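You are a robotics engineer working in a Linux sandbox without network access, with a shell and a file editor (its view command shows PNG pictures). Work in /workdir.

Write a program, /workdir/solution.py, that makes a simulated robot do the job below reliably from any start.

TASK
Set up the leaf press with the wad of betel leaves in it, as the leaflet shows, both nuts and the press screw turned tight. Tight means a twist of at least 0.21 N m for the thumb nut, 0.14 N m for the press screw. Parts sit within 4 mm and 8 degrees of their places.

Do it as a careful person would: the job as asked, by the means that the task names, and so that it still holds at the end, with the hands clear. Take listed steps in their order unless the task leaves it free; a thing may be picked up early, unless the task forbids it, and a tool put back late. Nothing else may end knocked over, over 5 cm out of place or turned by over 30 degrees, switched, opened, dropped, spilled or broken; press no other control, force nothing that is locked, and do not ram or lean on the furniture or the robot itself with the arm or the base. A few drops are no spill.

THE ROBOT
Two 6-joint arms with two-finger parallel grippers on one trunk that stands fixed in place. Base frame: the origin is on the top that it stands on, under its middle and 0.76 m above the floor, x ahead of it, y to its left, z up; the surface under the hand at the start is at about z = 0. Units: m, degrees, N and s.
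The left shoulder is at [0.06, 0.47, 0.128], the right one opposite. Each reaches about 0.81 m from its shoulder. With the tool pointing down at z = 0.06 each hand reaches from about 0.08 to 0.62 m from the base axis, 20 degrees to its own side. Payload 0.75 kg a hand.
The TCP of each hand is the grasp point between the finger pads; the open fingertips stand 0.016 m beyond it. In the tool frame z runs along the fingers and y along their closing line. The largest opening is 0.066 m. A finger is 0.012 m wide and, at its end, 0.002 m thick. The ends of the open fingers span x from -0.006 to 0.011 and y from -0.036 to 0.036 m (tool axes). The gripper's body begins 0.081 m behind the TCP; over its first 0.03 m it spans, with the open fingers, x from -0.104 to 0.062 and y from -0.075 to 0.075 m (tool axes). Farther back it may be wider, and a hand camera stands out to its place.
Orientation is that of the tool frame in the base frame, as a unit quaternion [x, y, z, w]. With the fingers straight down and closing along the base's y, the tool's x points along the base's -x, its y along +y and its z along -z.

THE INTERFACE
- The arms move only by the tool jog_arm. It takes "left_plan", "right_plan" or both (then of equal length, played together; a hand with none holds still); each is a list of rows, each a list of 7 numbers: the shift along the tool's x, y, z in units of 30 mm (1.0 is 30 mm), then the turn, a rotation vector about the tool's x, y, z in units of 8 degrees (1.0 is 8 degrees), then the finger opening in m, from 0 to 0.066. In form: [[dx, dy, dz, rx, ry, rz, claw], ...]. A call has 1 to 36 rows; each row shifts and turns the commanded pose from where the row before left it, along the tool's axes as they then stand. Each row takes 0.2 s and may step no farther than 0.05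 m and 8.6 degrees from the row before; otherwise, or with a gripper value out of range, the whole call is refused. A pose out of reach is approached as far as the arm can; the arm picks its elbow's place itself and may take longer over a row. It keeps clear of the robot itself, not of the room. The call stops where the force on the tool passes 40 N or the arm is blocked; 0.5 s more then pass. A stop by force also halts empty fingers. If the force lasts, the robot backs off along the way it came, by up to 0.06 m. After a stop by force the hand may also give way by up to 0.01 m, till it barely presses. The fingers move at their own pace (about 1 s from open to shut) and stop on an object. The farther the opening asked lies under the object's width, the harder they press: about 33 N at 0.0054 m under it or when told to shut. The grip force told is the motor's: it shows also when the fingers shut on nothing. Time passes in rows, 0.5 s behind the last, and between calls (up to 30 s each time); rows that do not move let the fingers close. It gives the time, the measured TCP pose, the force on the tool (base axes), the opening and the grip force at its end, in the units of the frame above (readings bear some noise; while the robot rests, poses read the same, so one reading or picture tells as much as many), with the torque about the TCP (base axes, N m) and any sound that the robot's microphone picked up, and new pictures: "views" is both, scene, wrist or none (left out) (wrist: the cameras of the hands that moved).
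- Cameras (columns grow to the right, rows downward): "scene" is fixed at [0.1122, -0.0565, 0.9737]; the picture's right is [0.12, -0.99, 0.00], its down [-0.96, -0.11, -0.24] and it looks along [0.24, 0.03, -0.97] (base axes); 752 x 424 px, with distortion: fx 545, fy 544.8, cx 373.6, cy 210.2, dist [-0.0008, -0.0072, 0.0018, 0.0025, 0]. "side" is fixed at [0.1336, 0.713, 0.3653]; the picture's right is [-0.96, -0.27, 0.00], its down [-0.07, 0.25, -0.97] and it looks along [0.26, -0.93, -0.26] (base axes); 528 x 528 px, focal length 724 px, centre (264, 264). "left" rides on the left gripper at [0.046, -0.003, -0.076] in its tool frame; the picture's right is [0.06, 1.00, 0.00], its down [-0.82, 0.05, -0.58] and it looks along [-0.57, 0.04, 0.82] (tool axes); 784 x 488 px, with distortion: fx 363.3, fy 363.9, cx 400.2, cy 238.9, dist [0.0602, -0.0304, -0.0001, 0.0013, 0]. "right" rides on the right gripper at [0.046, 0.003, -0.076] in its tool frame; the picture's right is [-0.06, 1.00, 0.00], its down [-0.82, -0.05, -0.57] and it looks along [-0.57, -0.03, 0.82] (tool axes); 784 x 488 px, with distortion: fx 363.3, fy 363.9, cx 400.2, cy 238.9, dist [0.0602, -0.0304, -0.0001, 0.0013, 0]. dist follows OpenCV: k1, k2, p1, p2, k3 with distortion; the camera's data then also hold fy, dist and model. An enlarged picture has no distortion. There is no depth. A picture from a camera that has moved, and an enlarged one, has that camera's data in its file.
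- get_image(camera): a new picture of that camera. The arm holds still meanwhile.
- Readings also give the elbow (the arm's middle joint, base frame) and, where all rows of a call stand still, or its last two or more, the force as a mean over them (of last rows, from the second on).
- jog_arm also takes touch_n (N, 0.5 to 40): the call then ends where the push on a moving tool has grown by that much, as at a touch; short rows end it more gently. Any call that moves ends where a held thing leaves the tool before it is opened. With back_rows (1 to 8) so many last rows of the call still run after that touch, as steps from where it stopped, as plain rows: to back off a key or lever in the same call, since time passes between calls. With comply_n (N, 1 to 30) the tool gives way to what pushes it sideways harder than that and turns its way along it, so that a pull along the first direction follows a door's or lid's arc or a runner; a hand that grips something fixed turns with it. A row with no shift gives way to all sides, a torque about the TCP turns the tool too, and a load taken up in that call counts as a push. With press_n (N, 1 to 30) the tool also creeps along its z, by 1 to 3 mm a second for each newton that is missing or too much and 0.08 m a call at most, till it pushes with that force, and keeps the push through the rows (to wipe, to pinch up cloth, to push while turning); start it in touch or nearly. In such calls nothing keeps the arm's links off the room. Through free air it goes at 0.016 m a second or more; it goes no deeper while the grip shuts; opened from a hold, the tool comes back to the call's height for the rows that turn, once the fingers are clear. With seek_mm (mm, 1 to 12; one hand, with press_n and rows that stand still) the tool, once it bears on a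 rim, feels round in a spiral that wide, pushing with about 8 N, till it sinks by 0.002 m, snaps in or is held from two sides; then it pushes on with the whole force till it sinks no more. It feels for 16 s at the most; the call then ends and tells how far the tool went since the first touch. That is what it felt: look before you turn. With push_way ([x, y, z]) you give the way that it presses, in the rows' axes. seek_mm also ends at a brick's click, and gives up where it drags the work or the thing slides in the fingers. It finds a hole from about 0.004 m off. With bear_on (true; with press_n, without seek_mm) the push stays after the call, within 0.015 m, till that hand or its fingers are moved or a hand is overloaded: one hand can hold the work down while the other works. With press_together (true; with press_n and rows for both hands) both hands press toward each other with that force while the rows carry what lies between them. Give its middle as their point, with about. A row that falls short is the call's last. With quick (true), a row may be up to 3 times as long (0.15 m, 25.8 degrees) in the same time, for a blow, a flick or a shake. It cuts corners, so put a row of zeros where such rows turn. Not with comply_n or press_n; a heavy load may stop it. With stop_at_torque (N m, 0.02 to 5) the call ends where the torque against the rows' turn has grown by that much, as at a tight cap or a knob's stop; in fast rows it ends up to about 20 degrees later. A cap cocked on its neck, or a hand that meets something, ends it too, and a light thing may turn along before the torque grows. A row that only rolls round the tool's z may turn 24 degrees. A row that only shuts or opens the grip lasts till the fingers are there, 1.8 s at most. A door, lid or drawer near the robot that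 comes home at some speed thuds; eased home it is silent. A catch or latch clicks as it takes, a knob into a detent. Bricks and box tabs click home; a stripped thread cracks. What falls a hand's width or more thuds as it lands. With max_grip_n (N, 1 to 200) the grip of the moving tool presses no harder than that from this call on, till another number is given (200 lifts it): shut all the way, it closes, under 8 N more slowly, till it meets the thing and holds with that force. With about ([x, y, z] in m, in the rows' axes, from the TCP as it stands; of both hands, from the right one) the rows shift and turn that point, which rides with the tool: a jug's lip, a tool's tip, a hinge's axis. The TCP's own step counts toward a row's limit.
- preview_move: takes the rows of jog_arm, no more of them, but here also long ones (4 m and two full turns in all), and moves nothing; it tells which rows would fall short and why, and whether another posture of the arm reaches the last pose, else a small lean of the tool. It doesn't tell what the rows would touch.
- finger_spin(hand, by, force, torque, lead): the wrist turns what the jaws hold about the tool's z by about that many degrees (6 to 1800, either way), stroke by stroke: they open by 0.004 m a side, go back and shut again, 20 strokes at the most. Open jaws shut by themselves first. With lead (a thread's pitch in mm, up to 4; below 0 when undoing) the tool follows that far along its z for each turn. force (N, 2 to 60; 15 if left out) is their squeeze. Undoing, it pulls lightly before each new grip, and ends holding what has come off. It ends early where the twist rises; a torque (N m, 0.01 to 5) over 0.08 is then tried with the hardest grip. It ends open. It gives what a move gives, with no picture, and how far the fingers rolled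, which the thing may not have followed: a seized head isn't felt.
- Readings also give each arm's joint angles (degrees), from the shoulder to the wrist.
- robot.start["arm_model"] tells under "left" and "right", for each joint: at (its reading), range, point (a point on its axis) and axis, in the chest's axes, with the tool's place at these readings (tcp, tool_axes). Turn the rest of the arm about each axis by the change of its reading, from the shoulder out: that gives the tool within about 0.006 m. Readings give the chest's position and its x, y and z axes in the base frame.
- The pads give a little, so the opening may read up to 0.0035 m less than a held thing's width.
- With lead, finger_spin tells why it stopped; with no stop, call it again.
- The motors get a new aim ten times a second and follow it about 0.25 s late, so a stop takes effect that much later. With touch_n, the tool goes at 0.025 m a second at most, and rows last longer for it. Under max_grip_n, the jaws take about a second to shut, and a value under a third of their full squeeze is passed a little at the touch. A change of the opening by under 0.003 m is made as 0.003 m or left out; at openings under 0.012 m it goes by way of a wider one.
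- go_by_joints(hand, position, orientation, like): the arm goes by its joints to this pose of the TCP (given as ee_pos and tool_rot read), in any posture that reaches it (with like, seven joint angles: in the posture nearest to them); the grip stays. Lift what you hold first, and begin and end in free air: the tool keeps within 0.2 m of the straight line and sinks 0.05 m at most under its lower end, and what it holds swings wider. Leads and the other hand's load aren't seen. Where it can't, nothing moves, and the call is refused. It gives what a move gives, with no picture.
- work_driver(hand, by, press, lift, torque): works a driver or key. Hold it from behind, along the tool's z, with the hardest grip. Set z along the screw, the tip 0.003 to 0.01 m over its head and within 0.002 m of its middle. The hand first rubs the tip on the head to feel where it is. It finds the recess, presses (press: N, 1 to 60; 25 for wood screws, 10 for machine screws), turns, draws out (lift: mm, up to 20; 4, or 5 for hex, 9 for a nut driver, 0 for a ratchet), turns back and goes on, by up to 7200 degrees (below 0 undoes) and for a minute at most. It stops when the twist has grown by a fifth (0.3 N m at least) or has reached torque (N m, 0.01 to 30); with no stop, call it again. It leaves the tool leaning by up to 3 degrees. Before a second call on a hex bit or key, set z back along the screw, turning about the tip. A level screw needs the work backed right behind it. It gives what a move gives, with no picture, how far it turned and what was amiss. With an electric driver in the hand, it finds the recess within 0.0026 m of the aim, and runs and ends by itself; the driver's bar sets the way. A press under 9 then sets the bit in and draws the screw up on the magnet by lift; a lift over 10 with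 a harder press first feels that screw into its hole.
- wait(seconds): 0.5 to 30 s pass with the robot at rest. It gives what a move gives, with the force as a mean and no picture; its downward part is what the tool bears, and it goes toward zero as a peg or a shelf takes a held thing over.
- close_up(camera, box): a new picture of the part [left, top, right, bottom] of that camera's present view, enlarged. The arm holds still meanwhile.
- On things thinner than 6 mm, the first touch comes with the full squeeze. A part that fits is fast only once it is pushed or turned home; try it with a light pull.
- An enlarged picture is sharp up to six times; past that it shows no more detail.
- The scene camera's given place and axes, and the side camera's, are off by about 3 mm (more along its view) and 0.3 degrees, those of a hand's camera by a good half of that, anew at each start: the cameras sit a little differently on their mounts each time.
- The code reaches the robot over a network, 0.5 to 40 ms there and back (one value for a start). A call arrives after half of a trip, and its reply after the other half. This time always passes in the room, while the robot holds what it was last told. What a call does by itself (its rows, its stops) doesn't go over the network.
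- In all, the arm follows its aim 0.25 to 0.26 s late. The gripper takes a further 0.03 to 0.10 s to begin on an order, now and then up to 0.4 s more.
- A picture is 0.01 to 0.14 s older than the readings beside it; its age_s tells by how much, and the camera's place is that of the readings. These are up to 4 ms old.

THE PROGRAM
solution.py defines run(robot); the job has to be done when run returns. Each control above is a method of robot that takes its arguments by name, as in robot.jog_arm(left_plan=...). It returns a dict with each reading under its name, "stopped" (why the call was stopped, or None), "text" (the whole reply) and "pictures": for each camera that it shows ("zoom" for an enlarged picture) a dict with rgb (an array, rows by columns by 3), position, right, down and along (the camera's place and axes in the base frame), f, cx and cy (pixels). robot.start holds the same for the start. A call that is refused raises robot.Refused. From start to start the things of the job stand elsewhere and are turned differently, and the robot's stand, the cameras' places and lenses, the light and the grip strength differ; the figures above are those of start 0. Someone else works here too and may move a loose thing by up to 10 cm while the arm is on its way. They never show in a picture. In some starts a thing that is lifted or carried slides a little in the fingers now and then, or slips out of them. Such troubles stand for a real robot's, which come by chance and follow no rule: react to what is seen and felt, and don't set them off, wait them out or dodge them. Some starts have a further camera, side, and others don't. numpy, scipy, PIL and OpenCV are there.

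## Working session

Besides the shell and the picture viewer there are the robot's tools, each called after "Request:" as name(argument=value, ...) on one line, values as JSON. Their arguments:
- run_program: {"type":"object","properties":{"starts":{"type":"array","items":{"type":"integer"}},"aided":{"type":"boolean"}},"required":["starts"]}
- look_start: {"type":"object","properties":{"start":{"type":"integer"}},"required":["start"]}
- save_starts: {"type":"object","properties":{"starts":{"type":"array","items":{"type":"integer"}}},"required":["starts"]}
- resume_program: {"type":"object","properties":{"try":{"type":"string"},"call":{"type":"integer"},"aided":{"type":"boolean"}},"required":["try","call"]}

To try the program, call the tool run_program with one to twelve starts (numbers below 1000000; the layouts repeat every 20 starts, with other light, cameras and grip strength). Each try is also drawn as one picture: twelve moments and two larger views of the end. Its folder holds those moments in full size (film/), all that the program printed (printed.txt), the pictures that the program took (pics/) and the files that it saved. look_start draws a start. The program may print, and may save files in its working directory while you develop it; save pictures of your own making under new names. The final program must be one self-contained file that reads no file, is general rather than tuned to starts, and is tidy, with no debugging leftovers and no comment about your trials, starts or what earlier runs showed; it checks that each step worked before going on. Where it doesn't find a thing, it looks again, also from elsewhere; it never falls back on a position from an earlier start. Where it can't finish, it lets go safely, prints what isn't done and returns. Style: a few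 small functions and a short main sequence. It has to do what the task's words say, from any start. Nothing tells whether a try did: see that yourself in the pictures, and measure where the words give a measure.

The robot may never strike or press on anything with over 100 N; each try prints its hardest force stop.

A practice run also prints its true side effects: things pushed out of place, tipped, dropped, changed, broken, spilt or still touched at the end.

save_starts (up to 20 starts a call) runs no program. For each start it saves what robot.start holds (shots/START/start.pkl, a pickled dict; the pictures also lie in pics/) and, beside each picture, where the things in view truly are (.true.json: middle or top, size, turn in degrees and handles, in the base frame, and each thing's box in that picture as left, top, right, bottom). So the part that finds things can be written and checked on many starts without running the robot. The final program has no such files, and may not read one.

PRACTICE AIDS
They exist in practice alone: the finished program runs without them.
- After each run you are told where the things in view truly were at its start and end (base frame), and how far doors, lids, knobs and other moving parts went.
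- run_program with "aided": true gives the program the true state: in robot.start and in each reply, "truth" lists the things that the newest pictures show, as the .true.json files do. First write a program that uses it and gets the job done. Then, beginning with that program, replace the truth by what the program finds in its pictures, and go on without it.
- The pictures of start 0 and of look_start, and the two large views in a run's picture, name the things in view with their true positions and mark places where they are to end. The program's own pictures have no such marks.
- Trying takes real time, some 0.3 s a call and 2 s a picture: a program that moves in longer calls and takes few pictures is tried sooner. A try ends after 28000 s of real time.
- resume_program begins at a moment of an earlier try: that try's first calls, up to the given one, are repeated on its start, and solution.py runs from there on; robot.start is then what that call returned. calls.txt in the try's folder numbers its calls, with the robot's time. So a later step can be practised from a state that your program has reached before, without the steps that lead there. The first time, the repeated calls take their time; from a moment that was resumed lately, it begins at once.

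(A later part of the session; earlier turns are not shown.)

```bash
cd /workdir && ls && wc -l src/* && cat build.sh && cat src/a_cam.py src/b_map.py src/c_kin.py
```

```text
__pycache__
build.sh
dev.py
ed.py
exp
lg
mont.py
pics
py
rs
runs
shots
solution.py
src
start0
t_body.py
t_body2.py
t_body3.py
t_cal1.py
t_cal2.py
t_det.py
t_det2.py
t_dim.py
t_dim2.py
t_dim3.py
t_fin.py
t_fin2.py
t_force.py
t_hist.py
t_hy.py
t_learn.py
t_loc.py
t_mask.py
t_n1.py
t_n2.py
t_n3.py
t_n4.py
t_n5.py
t_plan.py
t_reach.py
t_reach2.py
t_s1.py
t_s2.py
t_s3.py
t_s4.py
t_s5.py
t_s6.py
t_s7.py
t_s8.py
t_s9.py
t_scr.py
t_stat.py
t_stud.py
t_tmp.py
t_wad.py
t_why.py
t_why2.py
tab.py
v
  107 src/a_cam.py
  112 src/b_map.py
   52 src/c_kin.py
   96 src/d_shape.py
   42 src/e_parts.py
  187 src/f_find.py
   68 src/f_fit.py
   43 src/f_room.py
  239 src/g_arm.py
  164 src/h_plan.py
  176 src/i_bench.py
  236 src/j_job.py
 1522 total
#!/bin/bash
# usage: build.sh main.py  -> solution.py
cd /workdir; for f in src/[a-y]_*.py "$@"; do cat $f; echo; echo; done > solution.py; python3 -m py_compile solution.py
import copy

import numpy as np
import cv2
from scipy.optimize import least_squares
from scipy.spatial.transform import Rotation

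UP = np.array([0.0, 0.0, 1.0])


def unit(v):
    v = np.asarray(v, float)
    return v / np.linalg.norm(v, axis=-1, keepdims=True)


def rot(v):
    return cv2.Rodrigues(np.asarray(v, float))[0]


def rotvec(R):
    return Rotation.from_matrix(R).as_rotvec()


def pose(R=None, p=(0, 0, 0)):
    T = np.eye(4)
    T[:3, :3] = np.eye(3) if R is None else R
    T[:3, 3] = p
    return T


def inv(T):
    return pose(T[:3, :3].T, -T[:3, :3].T @ T[:3, 3])


def apply(T, P):
    return np.asarray(P) @ T[:3, :3].T + T[:3, 3]


def nudge(T, x):
    return pose(rot(x[3:6]) @ T[:3, :3], T[:3, 3] + x[:3])


def near(spot, reach):
    return lambda P: np.linalg.norm(P[..., :2] - spot[:2], axis=-1) < reach


def blur(img, sigma):
    return cv2.GaussianBlur(img, (0, 0), sigma)


def disc(r):
    return cv2.getStructuringElement(cv2.MORPH_ELLIPSE, (2 * r + 1, 2 * r + 1))


def grey_of(rgb):
    """The colour that a grey of middle brightness has in this picture."""
    c = np.log(blur(rgb.astype(np.float32), 1.5)[::4, ::4].reshape(-1, 3) + 8)
    c = c[c[:, 1] > np.percentile(c[:, 1], 35)]
    tint = c - c[:, 1:2]
    middle = np.median(tint, axis=0)
    for width in (0.15, 0.1, 0.07, 0.07):
        middle = np.average(tint, axis=0, weights=np.exp(-0.5 * ((tint - middle) ** 2).sum(axis=1) / width ** 2) + 1e-9)
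    return np.exp(middle + np.percentile(c[:, 1], 35))


class View:
    """A picture without distortion, and the camera's pose T."""

    def __init__(self, pic, white=None):
        self.K = np.array([[pic["f"], 0, pic["cx"]], [0, pic.get("fy", pic["f"]), pic["cy"]], [0, 0, 1.0]])
        self.rgb = np.ascontiguousarray(pic["rgb"])
        self.free = np.full(self.rgb.shape[:2], 255, np.uint8)
        if "dist" in pic:
            self.rgb, self.free = (cv2.undistort(a, self.K, np.asarray(pic["dist"], float)) for a in (self.rgb, self.free))
        self.free = cv2.erode(self.free, disc(3), borderValue=0)
        axes = np.array([pic["right"], pic["down"], pic["along"]], float).T
        self.T = self.told = pose(Rotation.from_matrix(axes).as_matrix(), pic["position"])
        self.white = grey_of(self.rgb) if white is None else white
        self.slopes = self.greens = None

    @property
    def eye(self):
        return self.T[:3, 3]

    def shows(self, point, border=0):
        uv = self.project(point)
        return bool(np.all(uv > border) and np.all(uv < np.array(self.free.shape[::-1]) - border))

    def project(self, P, T=None):
        q = apply(inv(self.T if T is None else T), P)
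        return (q[..., :2] / np.maximum(q[..., 2:], 1e-3)) * self.K[[0, 1], [0, 1]] + self.K[:2, 2]

    def cover(self, P, margin, T=None):
        """Takes the convex outline of these points out of the usable part of the picture."""
        hull = cv2.convexHull(np.clip(self.project(P, T), -9000, 9000).astype(np.int32))
        cv2.fillConvexPoly(self.free, hull, 0)
        cv2.polylines(self.free, [hull], True, 0, max(1, int(2 * margin)))

    def ortho(self, img, corner, size, step, z=0.0, T=None):
        Ti = inv(self.T if T is None else T)
        plane = np.array([[step, 0, corner[0]], [0, step, corner[1]], [0, 0, z], [0, 0, 1]])
        return cv2.warpPerspective(img, self.K @ Ti[:3] @ plane, size, flags=cv2.INTER_LINEAR | cv2.WARP_INVERSE_MAP)


def gap(A, B):
    """Shift and turn that take pose B to pose A."""
    return np.r_[A[:3, 3] - B[:3, 3], rotvec(A[:3, :3] @ B[:3, :3].T)]
def pattern(rgb, ok, fine, wide):
    """Band-passed brightness with even contrast, blind to light, colour cast and what is not ok."""
    w = ok.astype(np.float32)
    g = np.log(rgb.astype(np.float32).mean(axis=2) + 12)
    mean = lambda a, s: blur(a * w, s) / (blur(w, s) + 1e-4)
    band = (mean(g, fine) - mean(g, wide)) * w
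    energy = np.sqrt(mean(band * band, 2 * wide))
    return band / (energy + 0.03), energy


def peak(score):
    """Place (column, row) and height of the highest score, between pixels; None if it lies on the border."""
    _, top, _, (u, v) = cv2.minMaxLoc(score)
    if not (0 < u < score.shape[1] - 1 and 0 < v < score.shape[0] - 1):
        return None
    s = score[v - 1:v + 2, u - 1:u + 2].astype(float)
    g = np.array([s[1, 2] - s[1, 0], s[2, 1] - s[0, 1]]) / 2
    xy = (s[2, 2] + s[0, 0] - s[0, 2] - s[2, 0]) / 4
    H = np.array([[s[1, 0] + s[1, 2] - 2 * top, xy], [xy, s[0, 1] + s[2, 1] - 2 * top]])
    sharp = np.linalg.eigvalsh(-H)
    if sharp[0] < 0.12 * sharp[1] or sharp[1] <= 0:
        return None
    return np.array([u, v]) - np.clip(np.linalg.solve(H, g), -1, 1), top


class Cloth:
    """The table top as the scene camera shows it; a hand camera finds its true pose on this pattern."""
    CORNER, SIZE, STEP = (-0.06, -0.56), (780, 1120), 0.001

    def __init__(self, views, things):
        total, weight = 0, 1e-6
        for view in views:
            w = (cv2.erode(self.flat(view, view.free), disc(1)) == 255) * view.K[0, 0] ** 6
            total, weight = total + self.flat(view, view.rgb) * w[..., None], weight + w
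        self.rgb = (total / weight[..., None]).astype(np.uint8)
        self.ok = weight > 1
        bare = copy.copy(views[0])
        bare.free = bare.free.copy()
        for thing in things:
            for piece in thing.shape.pieces:
                bare.cover(apply(thing.T, piece), 2)
        self.ok &= ~self.plain() & (self.flat(bare, bare.free) == 255)
        small = cv2.resize(self.rgb, None, fx=0.5, fy=0.5, interpolation=cv2.INTER_AREA)
        self.layers = {1: (pattern(self.rgb, self.ok, 1.0, 4)[0], self.ok),
                       2: (pattern(small, self.ok[::2, ::2], 1.0, 6)[0], self.ok[::2, ::2])}

    def plain(self):
        """Where large things without the pattern lie: boards, plates, the leaflet, the arms."""
        rough = pattern(self.rgb, self.ok, 0.8, 2)[1]
        calm = cv2.morphologyEx((rough < 0.3 * np.median(rough[self.ok])).astype(np.uint8), cv2.MORPH_OPEN, disc(2))
        mask = np.zeros_like(calm)
        for outline in cv2.findContours(calm, cv2.RETR_EXTERNAL, cv2.CHAIN_APPROX_SIMPLE)[0]:
            if cv2.contourArea(outline) > 500:
                cv2.drawContours(mask, [outline], -1, 1, -1)
        return cv2.dilate(cv2.morphologyEx(mask, cv2.MORPH_CLOSE, disc(20)), disc(10)) > 0

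    def flat(self, view, img):
        return view.ortho(img, self.CORNER, self.SIZE, self.STEP)

    def matches(self, view, T, level, half, reach, least):
        """Pairs of a point on the table and the pixel that shows it."""
        ref, ref_ok = self.layers[level]
        step = self.STEP * level
        corner = np.array(self.CORNER) + (level - 1) * self.STEP / 2
        soft = blur(view.rgb, max(0.3, 0.4 * step * view.K[0, 0] / T[2, 3] * 0.8))
        img = view.ortho(soft, corner, ref.shape[::-1], step, T=T)
        ok = view.ortho(view.free, corner, ref.shape[::-1], step, T=T) == 255
        v, u = np.mgrid[:ref.shape[0], :ref.shape[1]]
        dx, dy = corner[0] + u * step - T[0, 3], corner[1] + v * step - T[1, 3]
        ok &= (np.hypot(dx, dy) < 2.2 * T[2, 3]) & (dx * T[0, 2] + dy * T[1, 2] > T[2, 3] * T[2, 2])
        cur, energy = pattern(img, ok, 1.0, 2 + 2 * level)
        full = cv2.blur((ok & ref_ok if reach < 8 else ok).astype(np.float32), (2 * half + 1,) * 2) > (0.97 if level == 1 else 0.75)
        use = full & (energy > 0.035)
        apart = max(half // 2, int(np.sqrt(use.sum() / 260)))
        m, points, pixels = half + reach, [], []
        for r, c in zip(*np.nonzero(use & (u % apart == 0) & (v % apart == 0))):
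            if m <= r < ref.shape[0] - m and m <= c < ref.shape[1] - m:
                found = peak(cv2.matchTemplate(ref[r - m:r + m + 1, c - m:c + m + 1],
                                               cur[r - half:r + half + 1, c - half:c + half + 1], cv2.TM_CCOEFF_NORMED))
                if found and found[1] > least:
                    points.append([*(corner + (found[0] - reach + (c, r)) * step), 0])
                    pixels.append([*(corner + np.array([c, r]) * step), 0])
        return np.reshape(points, (-1, 3)), view.project(np.reshape(pixels, (-1, 3)), T)

    def turn_to_fit(self, view, guess):
        """Pairs of points and pixels that agree on one turn of the camera, from a guess that may be some degrees off."""
        P, uv = self.matches(view, guess, 2, 10, int(np.clip(120 * guess[2, 3], 16, 32)), 0.45)
        rays = unit(np.c_[(uv - view.K[:2, 2]) / view.K[[0, 1], [0, 1]], np.ones(len(uv))]) @ guess[:3, :3].T
        aims, best = unit(P - guess[:3, 3]), []
        for pair in np.random.default_rng(0).integers(len(P), size=(150, 2)) if len(P) else ():
            if rays[pair[0]] @ rays[pair[1]] < 0.995:
                turn = Rotation.align_vectors(aims[pair], rays[pair])[0]
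                agree = np.flatnonzero(np.linalg.norm(turn.apply(rays) - aims, axis=1) < 0.025)
                if len(agree) > len(best) and turn.magnitude() < 0.25:
                    best = agree
        return P[best], uv[best]

    def locate(self, view, guess, rough):
        """The camera's true pose, its covariance and the number of spots that bear it out; None if lost."""
        stages = [(0.002, 2, 8, 6), (0.001, 1, 11, 4)] * rough + [(0.0005, 1, 11, 3), (0.0002, 0, 0, 0)]
        x, (P, uv) = np.zeros(6), self.turn_to_fit(view, guess) if rough else self.matches(view, guess, 1, 11, 6, 0.6)
        for noise, level, half, reach in stages:
            if len(P) < 6:
                return None
            scale = view.K[0, 0] * noise / np.linalg.norm(P - guess[:3, 3], axis=1)[:, None]
            miss = lambda x: np.r_[((view.project(P, nudge(guess, x)) - uv) / scale).ravel(), x[:3] / 0.012, x[3:] / 0.15]
            result = least_squares(miss, x, loss="cauchy", x_scale=0.01)
            x = result.x
            if level:
                P, uv = self.matches(view, nudge(guess, x), level, half, reach, 0.6)
        good = (np.linalg.norm(result.fun[:-6].reshape(-1, 2), axis=1) < 2.5).sum()
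        return (nudge(guess, x), 9 * np.linalg.inv(result.jac.T @ result.jac), good) if good >= 10 else None
def turn_z(a):
    return np.array([[np.cos(a), -np.sin(a), 0], [np.sin(a), np.cos(a), 0], [0, 0, 1]])


def turn_y(a):
    return np.array([[np.cos(a), 0, np.sin(a)], [0, 1, 0], [-np.sin(a), 0, np.cos(a)]])


def spun(T, angle):
    return T @ pose(turn_z(angle))


def lifted(T, height):
    return pose(T[:3, :3], T[:3, 3] + UP * height)


def backed(T, distance):
    return T @ pose(p=(0, 0, -distance))


class Linkage:
    """The arm's kinematics in radians, with the elbow up and the wrist bent one way.
    errors: of the six joints' zeros, of the shoulder's place and tilt, and of the hand's place on the wrist."""
    UPPER, FORE, HAND = np.array([0.0595, 0, 0.3]), 0.3, 0.1997
    KINK = np.arctan2(UPPER[0], UPPER[2])
    LIMITS = np.radians([[-170, -100, 14, -165, 12, -168], [170, 68, 170, 165, 123, 168]])

    def __init__(self, shoulder, errors=np.zeros(14)):
        self.shoulder, self.errors = shoulder, errors
        self.base = pose(rot([*errors[9:11], 0]), shoulder + errors[6:9])
        self.hand = errors[11:] + UP * self.HAND

    def forward(self, q):
        q = q + self.errors[:6]
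        waist = turn_z(q[0])
        fore = waist @ turn_y(q[1] + q[2]) @ turn_z(q[3])
        R = fore @ turn_y(q[4]) @ turn_z(q[5])
        return self.base @ pose(R, waist @ turn_y(q[1]) @ self.UPPER + fore[:, 2] * self.FORE + R @ self.hand)

    def solve(self, T):
        """Joint angles for this pose; where it is too far, those of the stretched arm."""
        T = inv(self.base) @ T
        w, upper = T[:3, 3] - T[:3, :3] @ self.hand, np.linalg.norm(self.UPPER)
        bend = np.arccos(min(1, max(-1, (w @ w - upper ** 2 - self.FORE ** 2) / (2 * upper * self.FORE))))
        lean = np.arctan2(np.hypot(*w[:2]), w[2]) - np.arctan2(self.FORE * np.sin(bend), upper + self.FORE * np.cos(bend))
        q = [np.arctan2(w[1], w[0]), lean - self.KINK, bend + self.KINK]
        M = (turn_z(q[0]) @ turn_y(q[1] + q[2])).T @ T[:3, :3]
        return np.array(q + [np.arctan2(M[1, 2], M[0, 2]), np.arctan2(np.hypot(*M[:2, 2]), M[2, 2]), np.arctan2(M[2, 1], -M[2, 0])]) - self.errors[:6]

    def spare(self, q):
        """How far each joint is from its nearer limit."""
        return np.minimum(q - self.LIMITS[0], self.LIMITS[1] - q)
```

```bash
cd /workdir && cat src/d_shape.py src/e_parts.py
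```

```text
class Shape:
    """Turned pieces (x of the axis, outline of (radius, z) points) and boxes (lowest corner, highest corner), in mm.
    From the height lobed on, a piece has six lobes. Of a soft shape only the outline shows."""

    def __init__(self, turned, boxes=(), lobed=np.inf, soft=False):
        self.lobed, self.soft = lobed / 1000, soft
        self.turned = [(x / 1000, np.array(outline, float) / 1000) for x, outline in turned]
        self.boxes = np.array(boxes, float).reshape(-1, 2, 3) / 1000
        self.tables = []
        for _, outline in self.turned:
            table = np.zeros((1200, 200), np.uint8)
            cv2.fillPoly(table, [np.round((outline + (0, 0.1)) * 4000).astype(np.int32)], 1)
            self.tables.append(cv2.erode(table, disc(1)) > 0)
        self.skin, self.pieces = np.vstack(self.surfaces(0.001)), self.surfaces(0.006)
        self.points = np.vstack(self.pieces)
        self.middle = UP * self.points[:, 2].max() / 2

    def swell(self, angle, z):
        return 1 + 0.072 * np.cos(6 * angle) * (z >= self.lobed)

    def ring(self, x, r, z, angles):
        r = r * self.swell(angles, z)
        return np.c_[x + r * np.cos(angles), r * np.sin(angles), z + 0 * angles]

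    def surfaces(self, spacing):
        """Points all over each piece."""
        pieces = []
        for x, outline in self.turned:
            a = np.linspace(0, 2 * np.pi, 8 + int(2 * np.pi * outline[:, 0].max() / spacing))
            steps = np.vstack([outline[:1]] + [between(p, q, spacing) for p, q in zip(outline, outline[1:])])
            pieces.append(np.vstack([self.ring(x, r, z, a) for r, z in steps]))
        return pieces + [frustum((*lo[:2], *hi[:2], lo[2]), (*lo[:2], *hi[:2], hi[2]), spacing) for lo, hi in self.boxes]

    def inside(self, P):
        row = np.clip((P[..., 2] + 0.1) * 4000 + 0.5, 0, 1199).astype(int)
        hit = np.zeros(P.shape[:-1], bool)
        for (x, _), table in zip(self.turned, self.tables):
            r = np.hypot(P[..., 0] - x, P[..., 1])
            if self.lobed < np.inf:
                r /= self.swell(np.arctan2(P[..., 1], P[..., 0]), P[..., 2])
            hit |= table[row, np.minimum(r * 4000 + 0.5, 199).astype(int)]
        for lo, hi in self.boxes:
            hit |= ((P > lo + 3e-4) & (P < hi - 3e-4)).all(axis=-1)
        return hit

    def hides(self, P, eye, reach=0.09):
        steps = 0.0008 + reach * np.linspace(0, 1, 48) ** 1.6
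        return self.inside(P[:, None] + unit(eye - P)[:, None] * steps[:, None]).any(axis=1)

    def facing(self, x, low, high, angles, eye):
        """Above zero where the band between two points of an outline faces the eye."""
        at, on = (self.ring(x, *(low + high) / 2, angles + step) for step in (0, 0.001))
        return (np.cross(on - at, self.ring(x, *high, angles) - at) * (eye - at)).sum(axis=1)

    def edges(self, eye, spacing):
        """Points on the edges and outlines that the eye sees, and their tangents."""
        points, tangents, lines = [], [], []
        for x, outline in self.turned:
            for i in np.flatnonzero(outline[:, 0] > 0):
                a = np.linspace(0, 2 * np.pi, max(12, int(2 * np.pi * outline[i, 0] / spacing)), endpoint=False)
                if self.soft:
                    a = a[self.facing(x, *outline[i - 1:i + 1], a, eye) * self.facing(x, *outline[i:i + 2], a, eye) < 0]
                points.append(self.ring(x, *outline[i], a))
                tangents.append(unit(self.ring(x, *outline[i], a + 0.001) - points[-1]))
            for low, high in zip(outline, outline[1:]):
                if high[1] - low[1] > 0.003 and low[0] > 0:
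                    a = np.linspace(0, 2 * np.pi, 49)
                    f = self.facing(x, low, high, a, eye)
                    i = np.flatnonzero(f[:-1] * f[1:] < 0)
                    a = a[i] + a[1] * f[i] / (f[i] - f[i + 1])
                    lines += zip(self.ring(x, *low, a), self.ring(x, *high, a))
        for (x0, y0, z0), (x1, y1, z1) in self.boxes:
            ring = [(x1, y1), (x0, y1), (x0, y0), (x1, y0), (x1, y1)]
            for a, b in zip(ring, ring[1:]):
                lines += [[(*a, z0), (*b, z0)], [(*a, z1), (*b, z1)], [(*a, z0), (*a, z1)]]
        for a, b in np.array(lines):
            n = max(1, int(np.linalg.norm(b - a) / spacing))
            points.append(a + (b - a) * ((np.arange(n) + 0.5) / n)[:, None])
            tangents.append(np.tile(unit(b - a), (n, 1)))
        points, tangents = np.vstack(points), np.vstack(tangents)
        seen = ~self.hides(points, eye)
        return points[seen], tangents[seen]


def between(a, b, spacing):
    a, b = np.asarray(a, float), np.asarray(b, float)
    return np.linspace(a, b, 2 + int(np.abs(b - a).max() / spacing))


def frustum(first, last, spacing):
    """Points on the body between two level rectangles, each given as (x0, y0, x1, y1, z)."""
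    points, layers = [], between(first, last, spacing)
    for i, (x0, y0, x1, y1, z) in enumerate(layers):
        grid = np.stack(np.meshgrid(between(x0, x1, spacing), between(y0, y1, spacing), z), axis=-1)[:, :, 0]
        points += [grid.reshape(-1, 3)] if i in (0, len(layers) - 1) else [grid[0], grid[-1], grid[:, 0], grid[:, -1]]
    return np.vstack(points)
POST_X = 62.0
BOARD = ((-160, -52.5, 0), (160, 52.5, 8))
POST = [(0, 14), (7.2, 14), (7.2, 118), (4, 118), (4, 141.7), (2.8, 143), (0, 143)]
SHAPES = {
    "blue board": Shape([], [BOARD]),
    "teal board": Shape([(75, [(13, 8), (13, 34), (6.5, 34)])], [BOARD] + [((x - 4, -48, 8), (x + 4, -8, 18)) for x in (-30, -110)]),
    "frame": Shape([(0, [(34, 14), (34, 19.8), (30.7, 19.8), (30.4, 14)]), (POST_X, POST), (-POST_X, POST)], [((-85, -48, 0.5), (85, 48, 13.2))]),
    "beaker": Shape([(0, [(0, 0), (27.5, 0), (29, 1.5), (29, 52), (27.3, 51.2), (27.3, 2), (0, 2)])]),
    "basket": Shape([(0, [(0, 0), (22, 0), (24.3, 3), (24.3, 30), (31, 30), (31, 33), (24.3, 33), (24.3, 49), (22.1, 47), (22.1, 2), (0, 2)])]),
    "wad": Shape([(0, [(0, 0), (14.6, 0), (15.6, 4), (15.6, 12), (14.8, 17.7), (0, 17.7)])], soft=True),
    "piston": Shape([(0, [(0, 0), (19, 0), (20.4, 1), (20.4, 8.8), (8, 12), (8, 44.3), (0, 44.3)])]),
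    "crossbar": Shape([(0, [(12, 11), (12, 14), (7.6, 14)]), (POST_X, [(4.8, 11)]), (-POST_X, [(4.8, 11)])], [((-80, -15, 0), (80, 15, 11))]),
    "nut": Shape([(0, [(4.2, 0), (8, 0), (8, 5.8), (13.65, 5.8), (13.02, 14), (4.2, 14)])]),
    "screw": Shape([(0, [(0, 0), (4, 0), (5.8, 3.5), (5.8, 24), (11, 24), (11, 28), (6, 28), (6, 46), (17.6, 46), (20.35, 49), (20.35, 59),
                         (17.6, 62), (0, 62)])], lobed=46),
}


class Fingers:
    """The outlines of the two finger ends in the tool frame."""
    LINES = np.array([[(7.5, 0, 16.9), (-0.7, 0, 16.9)], [(-1.7, 0, 16.9), (-16.7, 4.1, -25)], [(8.5, 4.2, 14), (14.6, 15.8, -15)]]) / 1000
    WEDGE = np.array([(-1.7, 0, 17), (8.5, 0, 17), (8.5, 3, 17), (-21, 5, -36), (19, 5, -36), (19, 24, -36), (-21, 24, -36)]) / 1000
    ROOT = np.array([(x, y, z) for x in (-22, 30) for y in (5, 26) for z in (-42, -66)]) / 1000
    lobed, middle = np.inf, np.zeros(3)

    def __init__(self, opening):
        self.both = lambda P: [(P + (0, opening / 2, 0)) * (1, side, 1) for side in (1, -1)]

    def edges(self, eye, spacing):
        lines = np.vstack(self.both(self.LINES))
        a, b = np.repeat(lines, 14, axis=0).transpose(1, 0, 2)
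        return a + (b - a) * np.tile(np.linspace(0.1, 1, 14), len(lines))[:, None], unit(b - a)


FINGER = np.vstack([frustum((-3, 0, 9.5, 3, 17), (-21, 5, 19, 24, -36), 4), frustum((-21, 5, 19, 24, -36), (-22, 5, 30, 26, -75), 8)]) / 1000
BODY = np.vstack([frustum((x0, -y, x1, y, z0), (x0, -y, x1, y, z1), 9) for x0, x1, y, z0, z1 in
                  ((-25, 25, 75, -75, -112), (25, 64, 14, -74, -102), (-106, -25, 35, -105, -145), (-38, 38, 42, -112, -240))]) / 1000


def hand_points(opening):
    finger = FINGER + (0, opening / 2, 0)
    return np.vstack([finger, finger * (1, -1, 1), BODY])
```

```bash
cd /workdir && cat src/f_find.py src/f_fit.py src/f_room.py
```

```text
def above(x, low, high):
    return np.clip((x - low) / (high - low), 0, 1)


def colour_share(rgb, white, colour):
    """How well each pixel has the named colour, from 0 to 1."""
    c = np.log((rgb.astype(np.float32) + 8) / white.astype(np.float32))
    red, blue, light = c[..., 0] - c[..., 1], c[..., 2] - c[..., 1], c.mean(axis=-1)
    plain = lambda: above(np.hypot(red, blue), 0.35, 0.18)
    return {
        "blue": lambda: above(blue, 0.08, 0.18) * above(blue - red, 0.25, 0.4),
        "teal": lambda: above(red, -0.15, -0.28) * above(abs(blue), 0.25, 0.15),
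        "red": lambda: above(red, 0.15, 0.35) * above(red + 2 * blue, -0.4, -0.1),
        "green": lambda: above(red, -0.05, -0.15) * above(blue, -0.08, -0.2),
        "brass": lambda: np.maximum(above(blue, -0.12, -0.3) * above(abs(red - 0.1), 0.35, 0.22), 0.8 * above(rgb[..., :2].min(axis=-1), 225, 245)),
        "white": lambda: plain() * above(light, -0.2, 0.3),
        "black": lambda: above(np.hypot(red, blue), 0.45, 0.25) * above(light, -0.25, -0.7),
        "steel": plain,
    }[colour]()


def greens(view):
    """The same view, showing only how green each pixel is."""
    if view.greens is None:
        c = np.log((blur(view.rgb.astype(np.float32), 0.7) + 8) / view.white)
        share = above(c[..., 0] - c[..., 1], 0.05, -0.05) * above(c[..., 2] - c[..., 1], 0.06, -0.1)
        view.greens = copy.copy(view)
        view.greens.rgb, view.greens.slopes = np.dstack([share * 120 + 60] * 3).astype(np.uint8), None
    return view.greens


# kind: a circle on the part (radius, height on it), the tilts it may stand at, the angles it may have fallen by,
# and its colours, each between two heights on it
LOOKS = {
    "frame": (0.0325, 0.0198, (), (), [("red", 0, 0.0135)]),
    "crossbar": (0.010, 0.014, (), (90, 180), [("red", 0, 0.0111)]),
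    "basket": (0.0232, 0.049, (17,), (76, 180), [("steel", 0, 1)]),
    "beaker": (0.0282, 0.052, (13,), (90, 180), [("steel", 0, 1)]),
    "piston": (0.0204, 0.0088, (17,), (109,), [("white", 0, 1)]),
    "wad": (0.0153, 0.0177, (), (90,), [("green", 0, 1)]),
    "screw": (0.019, 0.046, (), (90,), [("black", 0.046, 0.061), ("steel", 0, 0.045)]),
    "nut": (0.0133, 0.014, (15, 45), (90, 180), [("brass", 0, 1)]),
}
AREA = (0.04, -0.47), (560, 900), 0.001
ON_TABLE = np.array([0.01, 0.01, 1e-4, 1e-4, 1e-4, 0.1])
LOOSE = np.array([0.01, 0.01, 0.005, 0.2, 0.2, 0.2])


def mosaic(views, z, area=AREA):
    """The pictures laid on the level plane at height z, the sharpest on top; and where they show it."""
    total, weight = 0, 1e-9
    for view in views:
        w = (cv2.erode(view.ortho(view.free, *area, z), disc(1)) == 255) * np.float32(view.K[0, 0] / 500) ** 6
        total, weight = total + view.ortho(view.rgb, *area, z) * w[..., None], weight + w
    return (total / weight[..., None]).astype(np.uint8), weight > 1e-6


def find_board(kind, views):
    rgb, _ = mosaic(views, 0.008)
    mask = cv2.morphologyEx((colour_share(blur(rgb, 1), views[0].white, kind.split()[0]) > 0.5).astype(np.uint8), cv2.MORPH_OPEN, disc(5))
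    outlines = cv2.findContours(cv2.morphologyEx(mask, cv2.MORPH_CLOSE, disc(25)), cv2.RETR_EXTERNAL, cv2.CHAIN_APPROX_SIMPLE)[0]
    if not outlines:
        return None
    corners = cv2.boxPoints(cv2.minAreaRect(max(outlines, key=cv2.contourArea))) * AREA[2] + AREA[0]
    along = max(corners[1] - corners[0], corners[2] - corners[1], key=np.linalg.norm)
    short = max(0, 0.32 - np.linalg.norm(along)) / 2
    tries = [pose(turn_z(np.arctan2(along[1], along[0]) + half), (*(corners.mean(axis=0) + unit(along) * shift), 0))
             for half in (0, np.pi) for shift in (-short, short)]
    T, found, _ = max((fit(SHAPES[kind], T, views, ON_TABLE, (0.004, 0.002, 0.001)) for T in tries), key=lambda result: result[1])
    return T if found > 0.2 else None


class Level:
    """The pictures on one level plane, to search it for flat figures: where allowed, and where they differ from those before."""
    V, U = np.mgrid[-60:61, -60:61] * AREA[2]

    def __init__(self, views, z, allowed, before=None):
        v, u = np.mgrid[:AREA[1][1], :AREA[1][0]]
        P = np.dstack([u * AREA[2] + AREA[0][0], v * AREA[2] + AREA[0][1], u * 0 + z])
        rgb, ok = mosaic(views, z)
        use = ok & allowed(P)
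        if before:
            old, seen = mosaic(before, z)
            change = np.log((blur(rgb, 1.5) + 15.0) / (blur(old, 1.5) + 15.0))
            use &= (blur(abs(change - np.median(change[ok & seen], axis=0)).max(axis=2), 3) > 0.17) | ~seen
        x, y, w, h = cv2.boundingRect(cv2.dilate(use.astype(np.uint8), np.ones((121, 121), np.uint8)) if use.any() else u.astype(np.uint8))
        self.P, self.use, ok, img = (a[y:y + h, x:x + w] for a in (P, use, ok, blur(rgb.astype(np.float32), 1)))
        gx, gy = (cv2.Scharr(img, cv2.CV_32F, *way) / (32 * (blur(img.mean(axis=2), 3)[..., None] + 25)) for way in ((1, 0), (0, 1)))
        xx, yy, xy = ((a * b).sum(axis=2) for a, b in ((gx, gx), (gy, gy), (gx, gy)))
        scale = cv2.erode(ok.astype(np.uint8), disc(4)) / (xx + yy + 0.05 ** 2)
        self.grain, self.colour = ((xx - yy) * scale, 2 * xy * scale), lambda name: colour_share(img, views[0].white, name) * ok

    @staticmethod
    def mean(img, where, factor=1):
        return cv2.filter2D(img.astype(np.float32), -1, (where * factor / where.sum()).astype(np.float32))

    def edge(self, where, normal):
        return self.mean(self.grain[0], where, np.cos(2 * normal)) + self.mean(self.grain[1], where, np.sin(2 * normal))

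    def circle(self, radius, colour):
        r, share = np.hypot(self.U, self.V), self.colour(colour)
        score = self.edge(np.exp(-0.5 * ((r - radius) / 0.0015) ** 2), np.arctan2(self.V, self.U))
        if colour == "red":
            return score + 0.5 * self.mean(share, r < 1.6 * radius + 0.006)
        return score + 0.5 * self.mean(share, r < radius) - 0.2 * self.mean(share, abs(r - radius - 0.008) < 0.004)

    def lying_screw(self, yaw, black, steel):
        along, across = self.U * np.cos(yaw) + self.V * np.sin(yaw), abs(self.V * np.cos(yaw) - self.U * np.sin(yaw))
        knob, shaft = (abs(along) < 0.007) & (across < 0.018), (abs(along + 0.033) < 0.02)
        sides = shaft * np.exp(-0.5 * ((across - 0.0058) / 0.001) ** 2)
        ends = (across < 0.018) * np.exp(-0.5 * ((abs(along) - 0.008) / 0.002) ** 2)
        return (self.edge(sides, yaw + np.pi / 2) + 0.4 * self.edge(ends, yaw) + 0.5 * self.mean(black, knob)
                + self.mean(steel, shaft & (across < 0.005)) * 0.5 - 0.3 * self.mean(steel, shaft & (abs(across - 0.012) < 0.004)))

    def peaks(self, score, count):
        rows, columns = np.nonzero((score == cv2.dilate(score, disc(7))) & self.use)
        best = np.argsort(-score[rows, columns])[:count]
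        return list(zip(rows[best], columns[best]))


def resting(kind, angle, yaw, point):
    """The part tipped by angle and turned by yaw, with its middle over the point and its underside at the point's height."""
    R = turn_z(yaw) @ rot(np.radians(angle) * np.eye(3)[int(kind != "crossbar")])
    return pose(R, point - np.r_[(R @ SHAPES[kind].middle)[:2], (SHAPES[kind].points @ R[2]).min()])


def guesses(kind, views, allowed, count, before=None, fallen=False):
    """For each of the likeliest spots in these pictures from one eye, the poses that the part may have there."""
    radius, height, tilts, falls, ((colour, _, _), *_) = LOOKS[kind]
    turns = {
        "frame": [turn_z(a) for a in np.radians(np.arange(0, 180, 10))],
        "crossbar": [turn_z(a) @ rot([b, 0, 0]) for a in np.radians(np.arange(0, 180, 7.5)) for b in (0, 0.6, -0.6)],
        "screw": [turn_y(np.pi)],
    }.get(kind, [np.eye(3)] + [rot(np.radians(a) * turn_z(b)[0]) for a in tilts for b in np.arange(6) * np.pi / 3])
    level = Level(views, {"frame": height, "crossbar": 0.026, "screw": 0.026}.get(kind, height + 0.006), allowed, before)
    found = [[pose(R, level.P[at] - R[:, 2] * height) for R in turns] for at in level.peaks(level.circle(radius, colour), count)]
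    if kind == "screw":
        yaws, black, steel = np.radians(np.arange(0, 360, 10)), level.colour("black"), level.colour("steel")
        scores = np.array([level.lying_screw(yaw, black, steel) for yaw in yaws])
        for at in level.peaks(scores.max(axis=0), 2 * count):
            turns = [turn_z(yaws[scores[:, at[0], at[1]].argmax()] + a) @ turn_y(np.pi / 2) for a in (0, 0.25, -0.25)]
            found.append([pose(R, level.P[at] - R[:, 2] * back + UP * rise) for R in turns for back, rise in ((0.054, 0.003), (0.05, 0), (0.058, -0.004))])
    elif fallen and falls:
        stances = [resting(kind, angle, yaw, UP * 0.004) for angle in falls for yaw in np.radians(np.arange(0, 360, 20))]
        for at in level.peaks(blur(level.colour(colour) * level.use, 500 * radius), count):
            ray, middles = level.P[at] - views[0].eye, [apply(T, SHAPES[kind].middle) for T in stances]
            found.append([pose(T[:3, :3], T[:3, 3] - m + level.P[at] + ray * (m - level.P[at])[2] / ray[2]) for T, m in zip(stances, middles)])
    return found


def coloured(kind, T, views, others=()):
    """The share of the part's visible surface that has its colours."""
    shape, shares = SHAPES[kind], []
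    for colour, low, high in LOOKS[kind][-1]:
        P = shape.points[(shape.points[:, 2] >= low) & (shape.points[:, 2] <= high)]
        P = P[np.linspace(0, len(P) - 1, 120).astype(int)]
        for view in views:
            Q = apply(T, P[~shape.hides(P, apply(inv(T), view.eye))])
            if len(Q) and view.shows(T[:3, 3], -100):
                seen = sample(view.free, view.project(Q)[None])[0] == 255
                for other, place in others:
                    seen &= ~other.hides(apply(inv(place), Q), apply(inv(place), view.eye), 0.16)
                shares += list(colour_share(sample(view.rgb, view.project(Q)[None])[0], view.white, colour)[seen])
    return np.mean(shares) if shares else 0


def refit(kind, T, views, spread, widths, others=()):
    """The part's pose near T, a score for how well it fits the pictures, and the share of it that is in sight.
    The wad's soft outline tells nothing of its tilt."""
    shown = views
    if kind == "wad":
        shown, spread = views + [greens(view) for view in views], spread * (1, 1, 0.3, 0.003, 0.003, 1)
    turns = (0, -0.35, 0.35) if kind == "screw" and widths[0] > 0.002 else (0,)
    T, found, sight = max((fit(SHAPES[kind], spun(T, turn), shown, spread, widths, others) for turn in turns), key=lambda result: result[1])
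    return T, found * min(1, 0.5 + sight) * (0.35 + 0.65 * coloured(kind, T, views, others) if kind in LOOKS else 1), sight


def best_fit(kind, tries, views, others=(), spread=None):
    """Of these guesses, the pose that fits the pictures best, its score, and the share of it that is in sight."""
    spread = (ON_TABLE if kind == "frame" or "board" in kind else LOOSE) if spread is None else spread
    fine = np.clip(min(0.8 * np.linalg.norm(view.eye - tries[0][:3, 3]) / view.K[0, 0] for view in views), 0.0003, 0.001)
    if len(tries) > 15:
        tries = sorted(tries, key=lambda T: -refit(kind, T, views[:1], spread, (0.003,), others)[1])[:10]
    for widths, count in (((0.003, 0.0015), 4), ((0.0015, 0.0008, fine, fine), 1)):
        results = sorted((refit(kind, T, views, spread, widths, others) for T in tries), key=lambda result: -result[1])
        tries = [T for T, _, _ in results[:count]]
    return results[0]
def sample(img, uv):
    uv = uv.astype(np.float32)
    return cv2.remap(img, uv[..., 0], uv[..., 1], cv2.INTER_LINEAR)


def slopes(view):
    if view.slopes is None:
        img = blur(view.rgb.astype(np.float32), 0.8)
        level = blur(img.mean(axis=2), 3)[..., None] + 25
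        view.slopes = [cv2.Scharr(img, cv2.CV_32F, *way) / (32 * level) for way in ((1, 0), (0, 1))]
    return view.slopes


def edge_marks(view, shape, T, width, others):
    """Per model edge point: how it moves across the edge with the pose, and the picture's edges near it."""
    eye = view.eye
    pixel = np.linalg.norm(T[:3, 3] - eye) / view.K[0, 0]
    P, tangent = shape.edges(apply(inv(T), eye), max(3 * pixel, 0.0015, width / 2))
    P, tangent = apply(T, P), tangent @ T[:3, :3].T
    uv = view.project(P)
    keep = sample(view.free, uv[None])[0] == 255
    for other, place in others:
        keep &= ~other.hides(apply(inv(place), P), apply(inv(place), eye), 0.16)
    if keep.sum() < 6:
        return None
    P, tangent, uv = P[keep], tangent[keep], uv[keep]
    along = unit(view.project(P + 1e-4 * tangent) - uv + 1e-12)
    normal = along[:, ::-1] * (1, -1)
    G = np.stack([((view.project(P + 1e-5 * e) - uv) * normal).sum(axis=1) * 1e5 for e in np.eye(3)], axis=1)
    sigma = max(width / pixel, 0.9)
    t = np.arange(-np.ceil(2.5 * sigma) - 1, np.ceil(2.5 * sigma) + 2)
    spots = uv[:, None] + normal[:, None] * t[:, None]
    gx, gy = (sum(sample(g, spots + k * along[:, None]) for k in (-1.2, 0, 1.2)) / 3 for g in slopes(view))
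    across, aside = (np.linalg.norm(gx * n[:, None, :1] + gy * n[:, None, 1:], axis=2) for n in (normal, along))
    a, b, c = across[:, :-2], across[:, 1:-1], across[:, 2:]
    strength = b ** 2 / (b ** 2 + 6 * aside[:, 1:-1] ** 2 + 0.045 ** 2) * ((b >= a) & (b > c))
    strength *= sample(view.free, spots[:, 1:-1]) == 255
    offset = t[1:-1] + np.clip(0.5 * (c - a) / (2 * b - a - c + 1e-9), -0.5, 0.5)
    return np.c_[G, np.cross(P - T[:3, 3], G)], offset, strength, sigma, keep.mean(), uv


def fit(shape, T, views, spread, widths=(0.002, 0.001, 0.0005, 0.0003), others=(), about=None):
    """Lays the shape's edges on the pictures' edges. spread: how far each of the six pose values may be off; lobes turn freely.
    Gives the pose, the share of the edges that were found, and the share that was in sight."""
    about, binds = T if about is None else about, np.eye(6)
    if shape.lobed < np.inf:
        binds[3:, 3:] -= 0.95 * np.outer(T[:3, 2], T[:3, 2])
    stiff = binds @ np.diag(1 / np.square(spread)) @ binds
    found = sight = 0.0
    views = [view for view in views if view.shows(apply(T, shape.middle), -0.3 * view.free.shape[0])]
    for width in widths:
        marks = [m for m in (edge_marks(view, shape, T, width, others) for view in views) if m]
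        if not marks:
            return T, 0.0, 0.0
        x, away = np.zeros(6), gap(T, about)
        for _ in range(5):
            H, g, hits = stiff.copy(), -stiff @ (away + x), []
            for J, offset, strength, sigma, *_ in marks:
                miss = offset - (J @ x)[:, None]
                w = strength * np.exp(-0.5 * (miss / sigma) ** 2)
                weight = 1 / (w.sum(axis=1) + 0.15) / (2.5 * sigma) ** 2
                H += J.T @ (J * (w.sum(axis=1) * weight)[:, None])
                g += J.T @ ((w * miss).sum(axis=1) * weight)
                hits.append(w.max(axis=1))
            x += np.linalg.solve(H, g)
        T = nudge(T, x)
        found, sight = np.concatenate(hits).mean(), max(m[4] for m in marks)
    return T, found, sight
class Room:
    """How high things stand over each spot of the table, to keep the hand clear of them."""
    CORNER, SIZE, STEP = np.array([-0.2, -0.78]), (640, 1040), 0.0015
    MARGINS = (1, 2, 4, 8)

    def __init__(self, things):
        x, y = self.CORNER[:, None, None] + np.mgrid[:self.SIZE[0], :self.SIZE[1]] * self.STEP
        self.height = np.where((np.hypot(x, y) < 0.05) | ((x < 0) & (abs(y) < 0.05)), 1, 0).astype(np.float32)
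        boards = np.vstack([thing.points for thing in things if "board" in thing.kind])
        self.far = boards[:, 0].max()
        self.height = np.maximum(self.height, np.clip((x - self.far - 0.015) * 1.5, 0, 0.28)).astype(np.float32)
        self.sides = boards[:, 1].min() - 0.015, boards[:, 1].max() + 0.015
        for thing in things:
            P = apply(thing.T, thing.shape.skin)
            np.maximum.at(self.height, self.cells(P), P[:, 2].astype(np.float32))
        self.wider = np.stack([cv2.dilate(self.height, disc(r)) for r in self.MARGINS], axis=-1)

    def cells(self, P):
        return tuple(np.clip(((P[:, :2] - self.CORNER) / self.STEP + 0.5).astype(int), 0, np.array(self.SIZE) - 1).T)

    def clearance(self, P, above=0.001):
        """How many of the sideways margins these points keep."""
        return int((self.wider[self.cells(P)] + above < P[:, 2:]).all(axis=0).sum())

    def risk(self, P):
        """What it costs to pass with these points."""
        room = (P[:, 2:] - self.wider[self.cells(P)]).min(axis=0)
        return (10, 1, 0.2, 0.03, 0)[(room > (-0.002, 0.002, 0.008, 0.02)).sum()] + 3 * self.trespass(P)

    def ground(self, P):
        """The lowest and the highest of what lies under these points and close around them."""
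        around = np.vstack([P + (x, y, 0) for x in (-0.004, 0.004) for y in (-0.004, 0.004)])
        heights = self.height[self.cells(around)]
        return heights.min(), heights.max()

    def trespass(self, P):
        """How far the points reach, low down, past the boards' outer edges, where the other dishes stand."""
        y = P[P[:, 2] < 0.055, 1]
        return max(0, self.sides[0] - y.min(), y.max() - self.sides[1]) if len(y) else 0

    def in_sight(self, eye, point):
        P = between(point + unit(eye - point) * 0.012, eye, 0.003)
        return self.clearance(P) > 1
```

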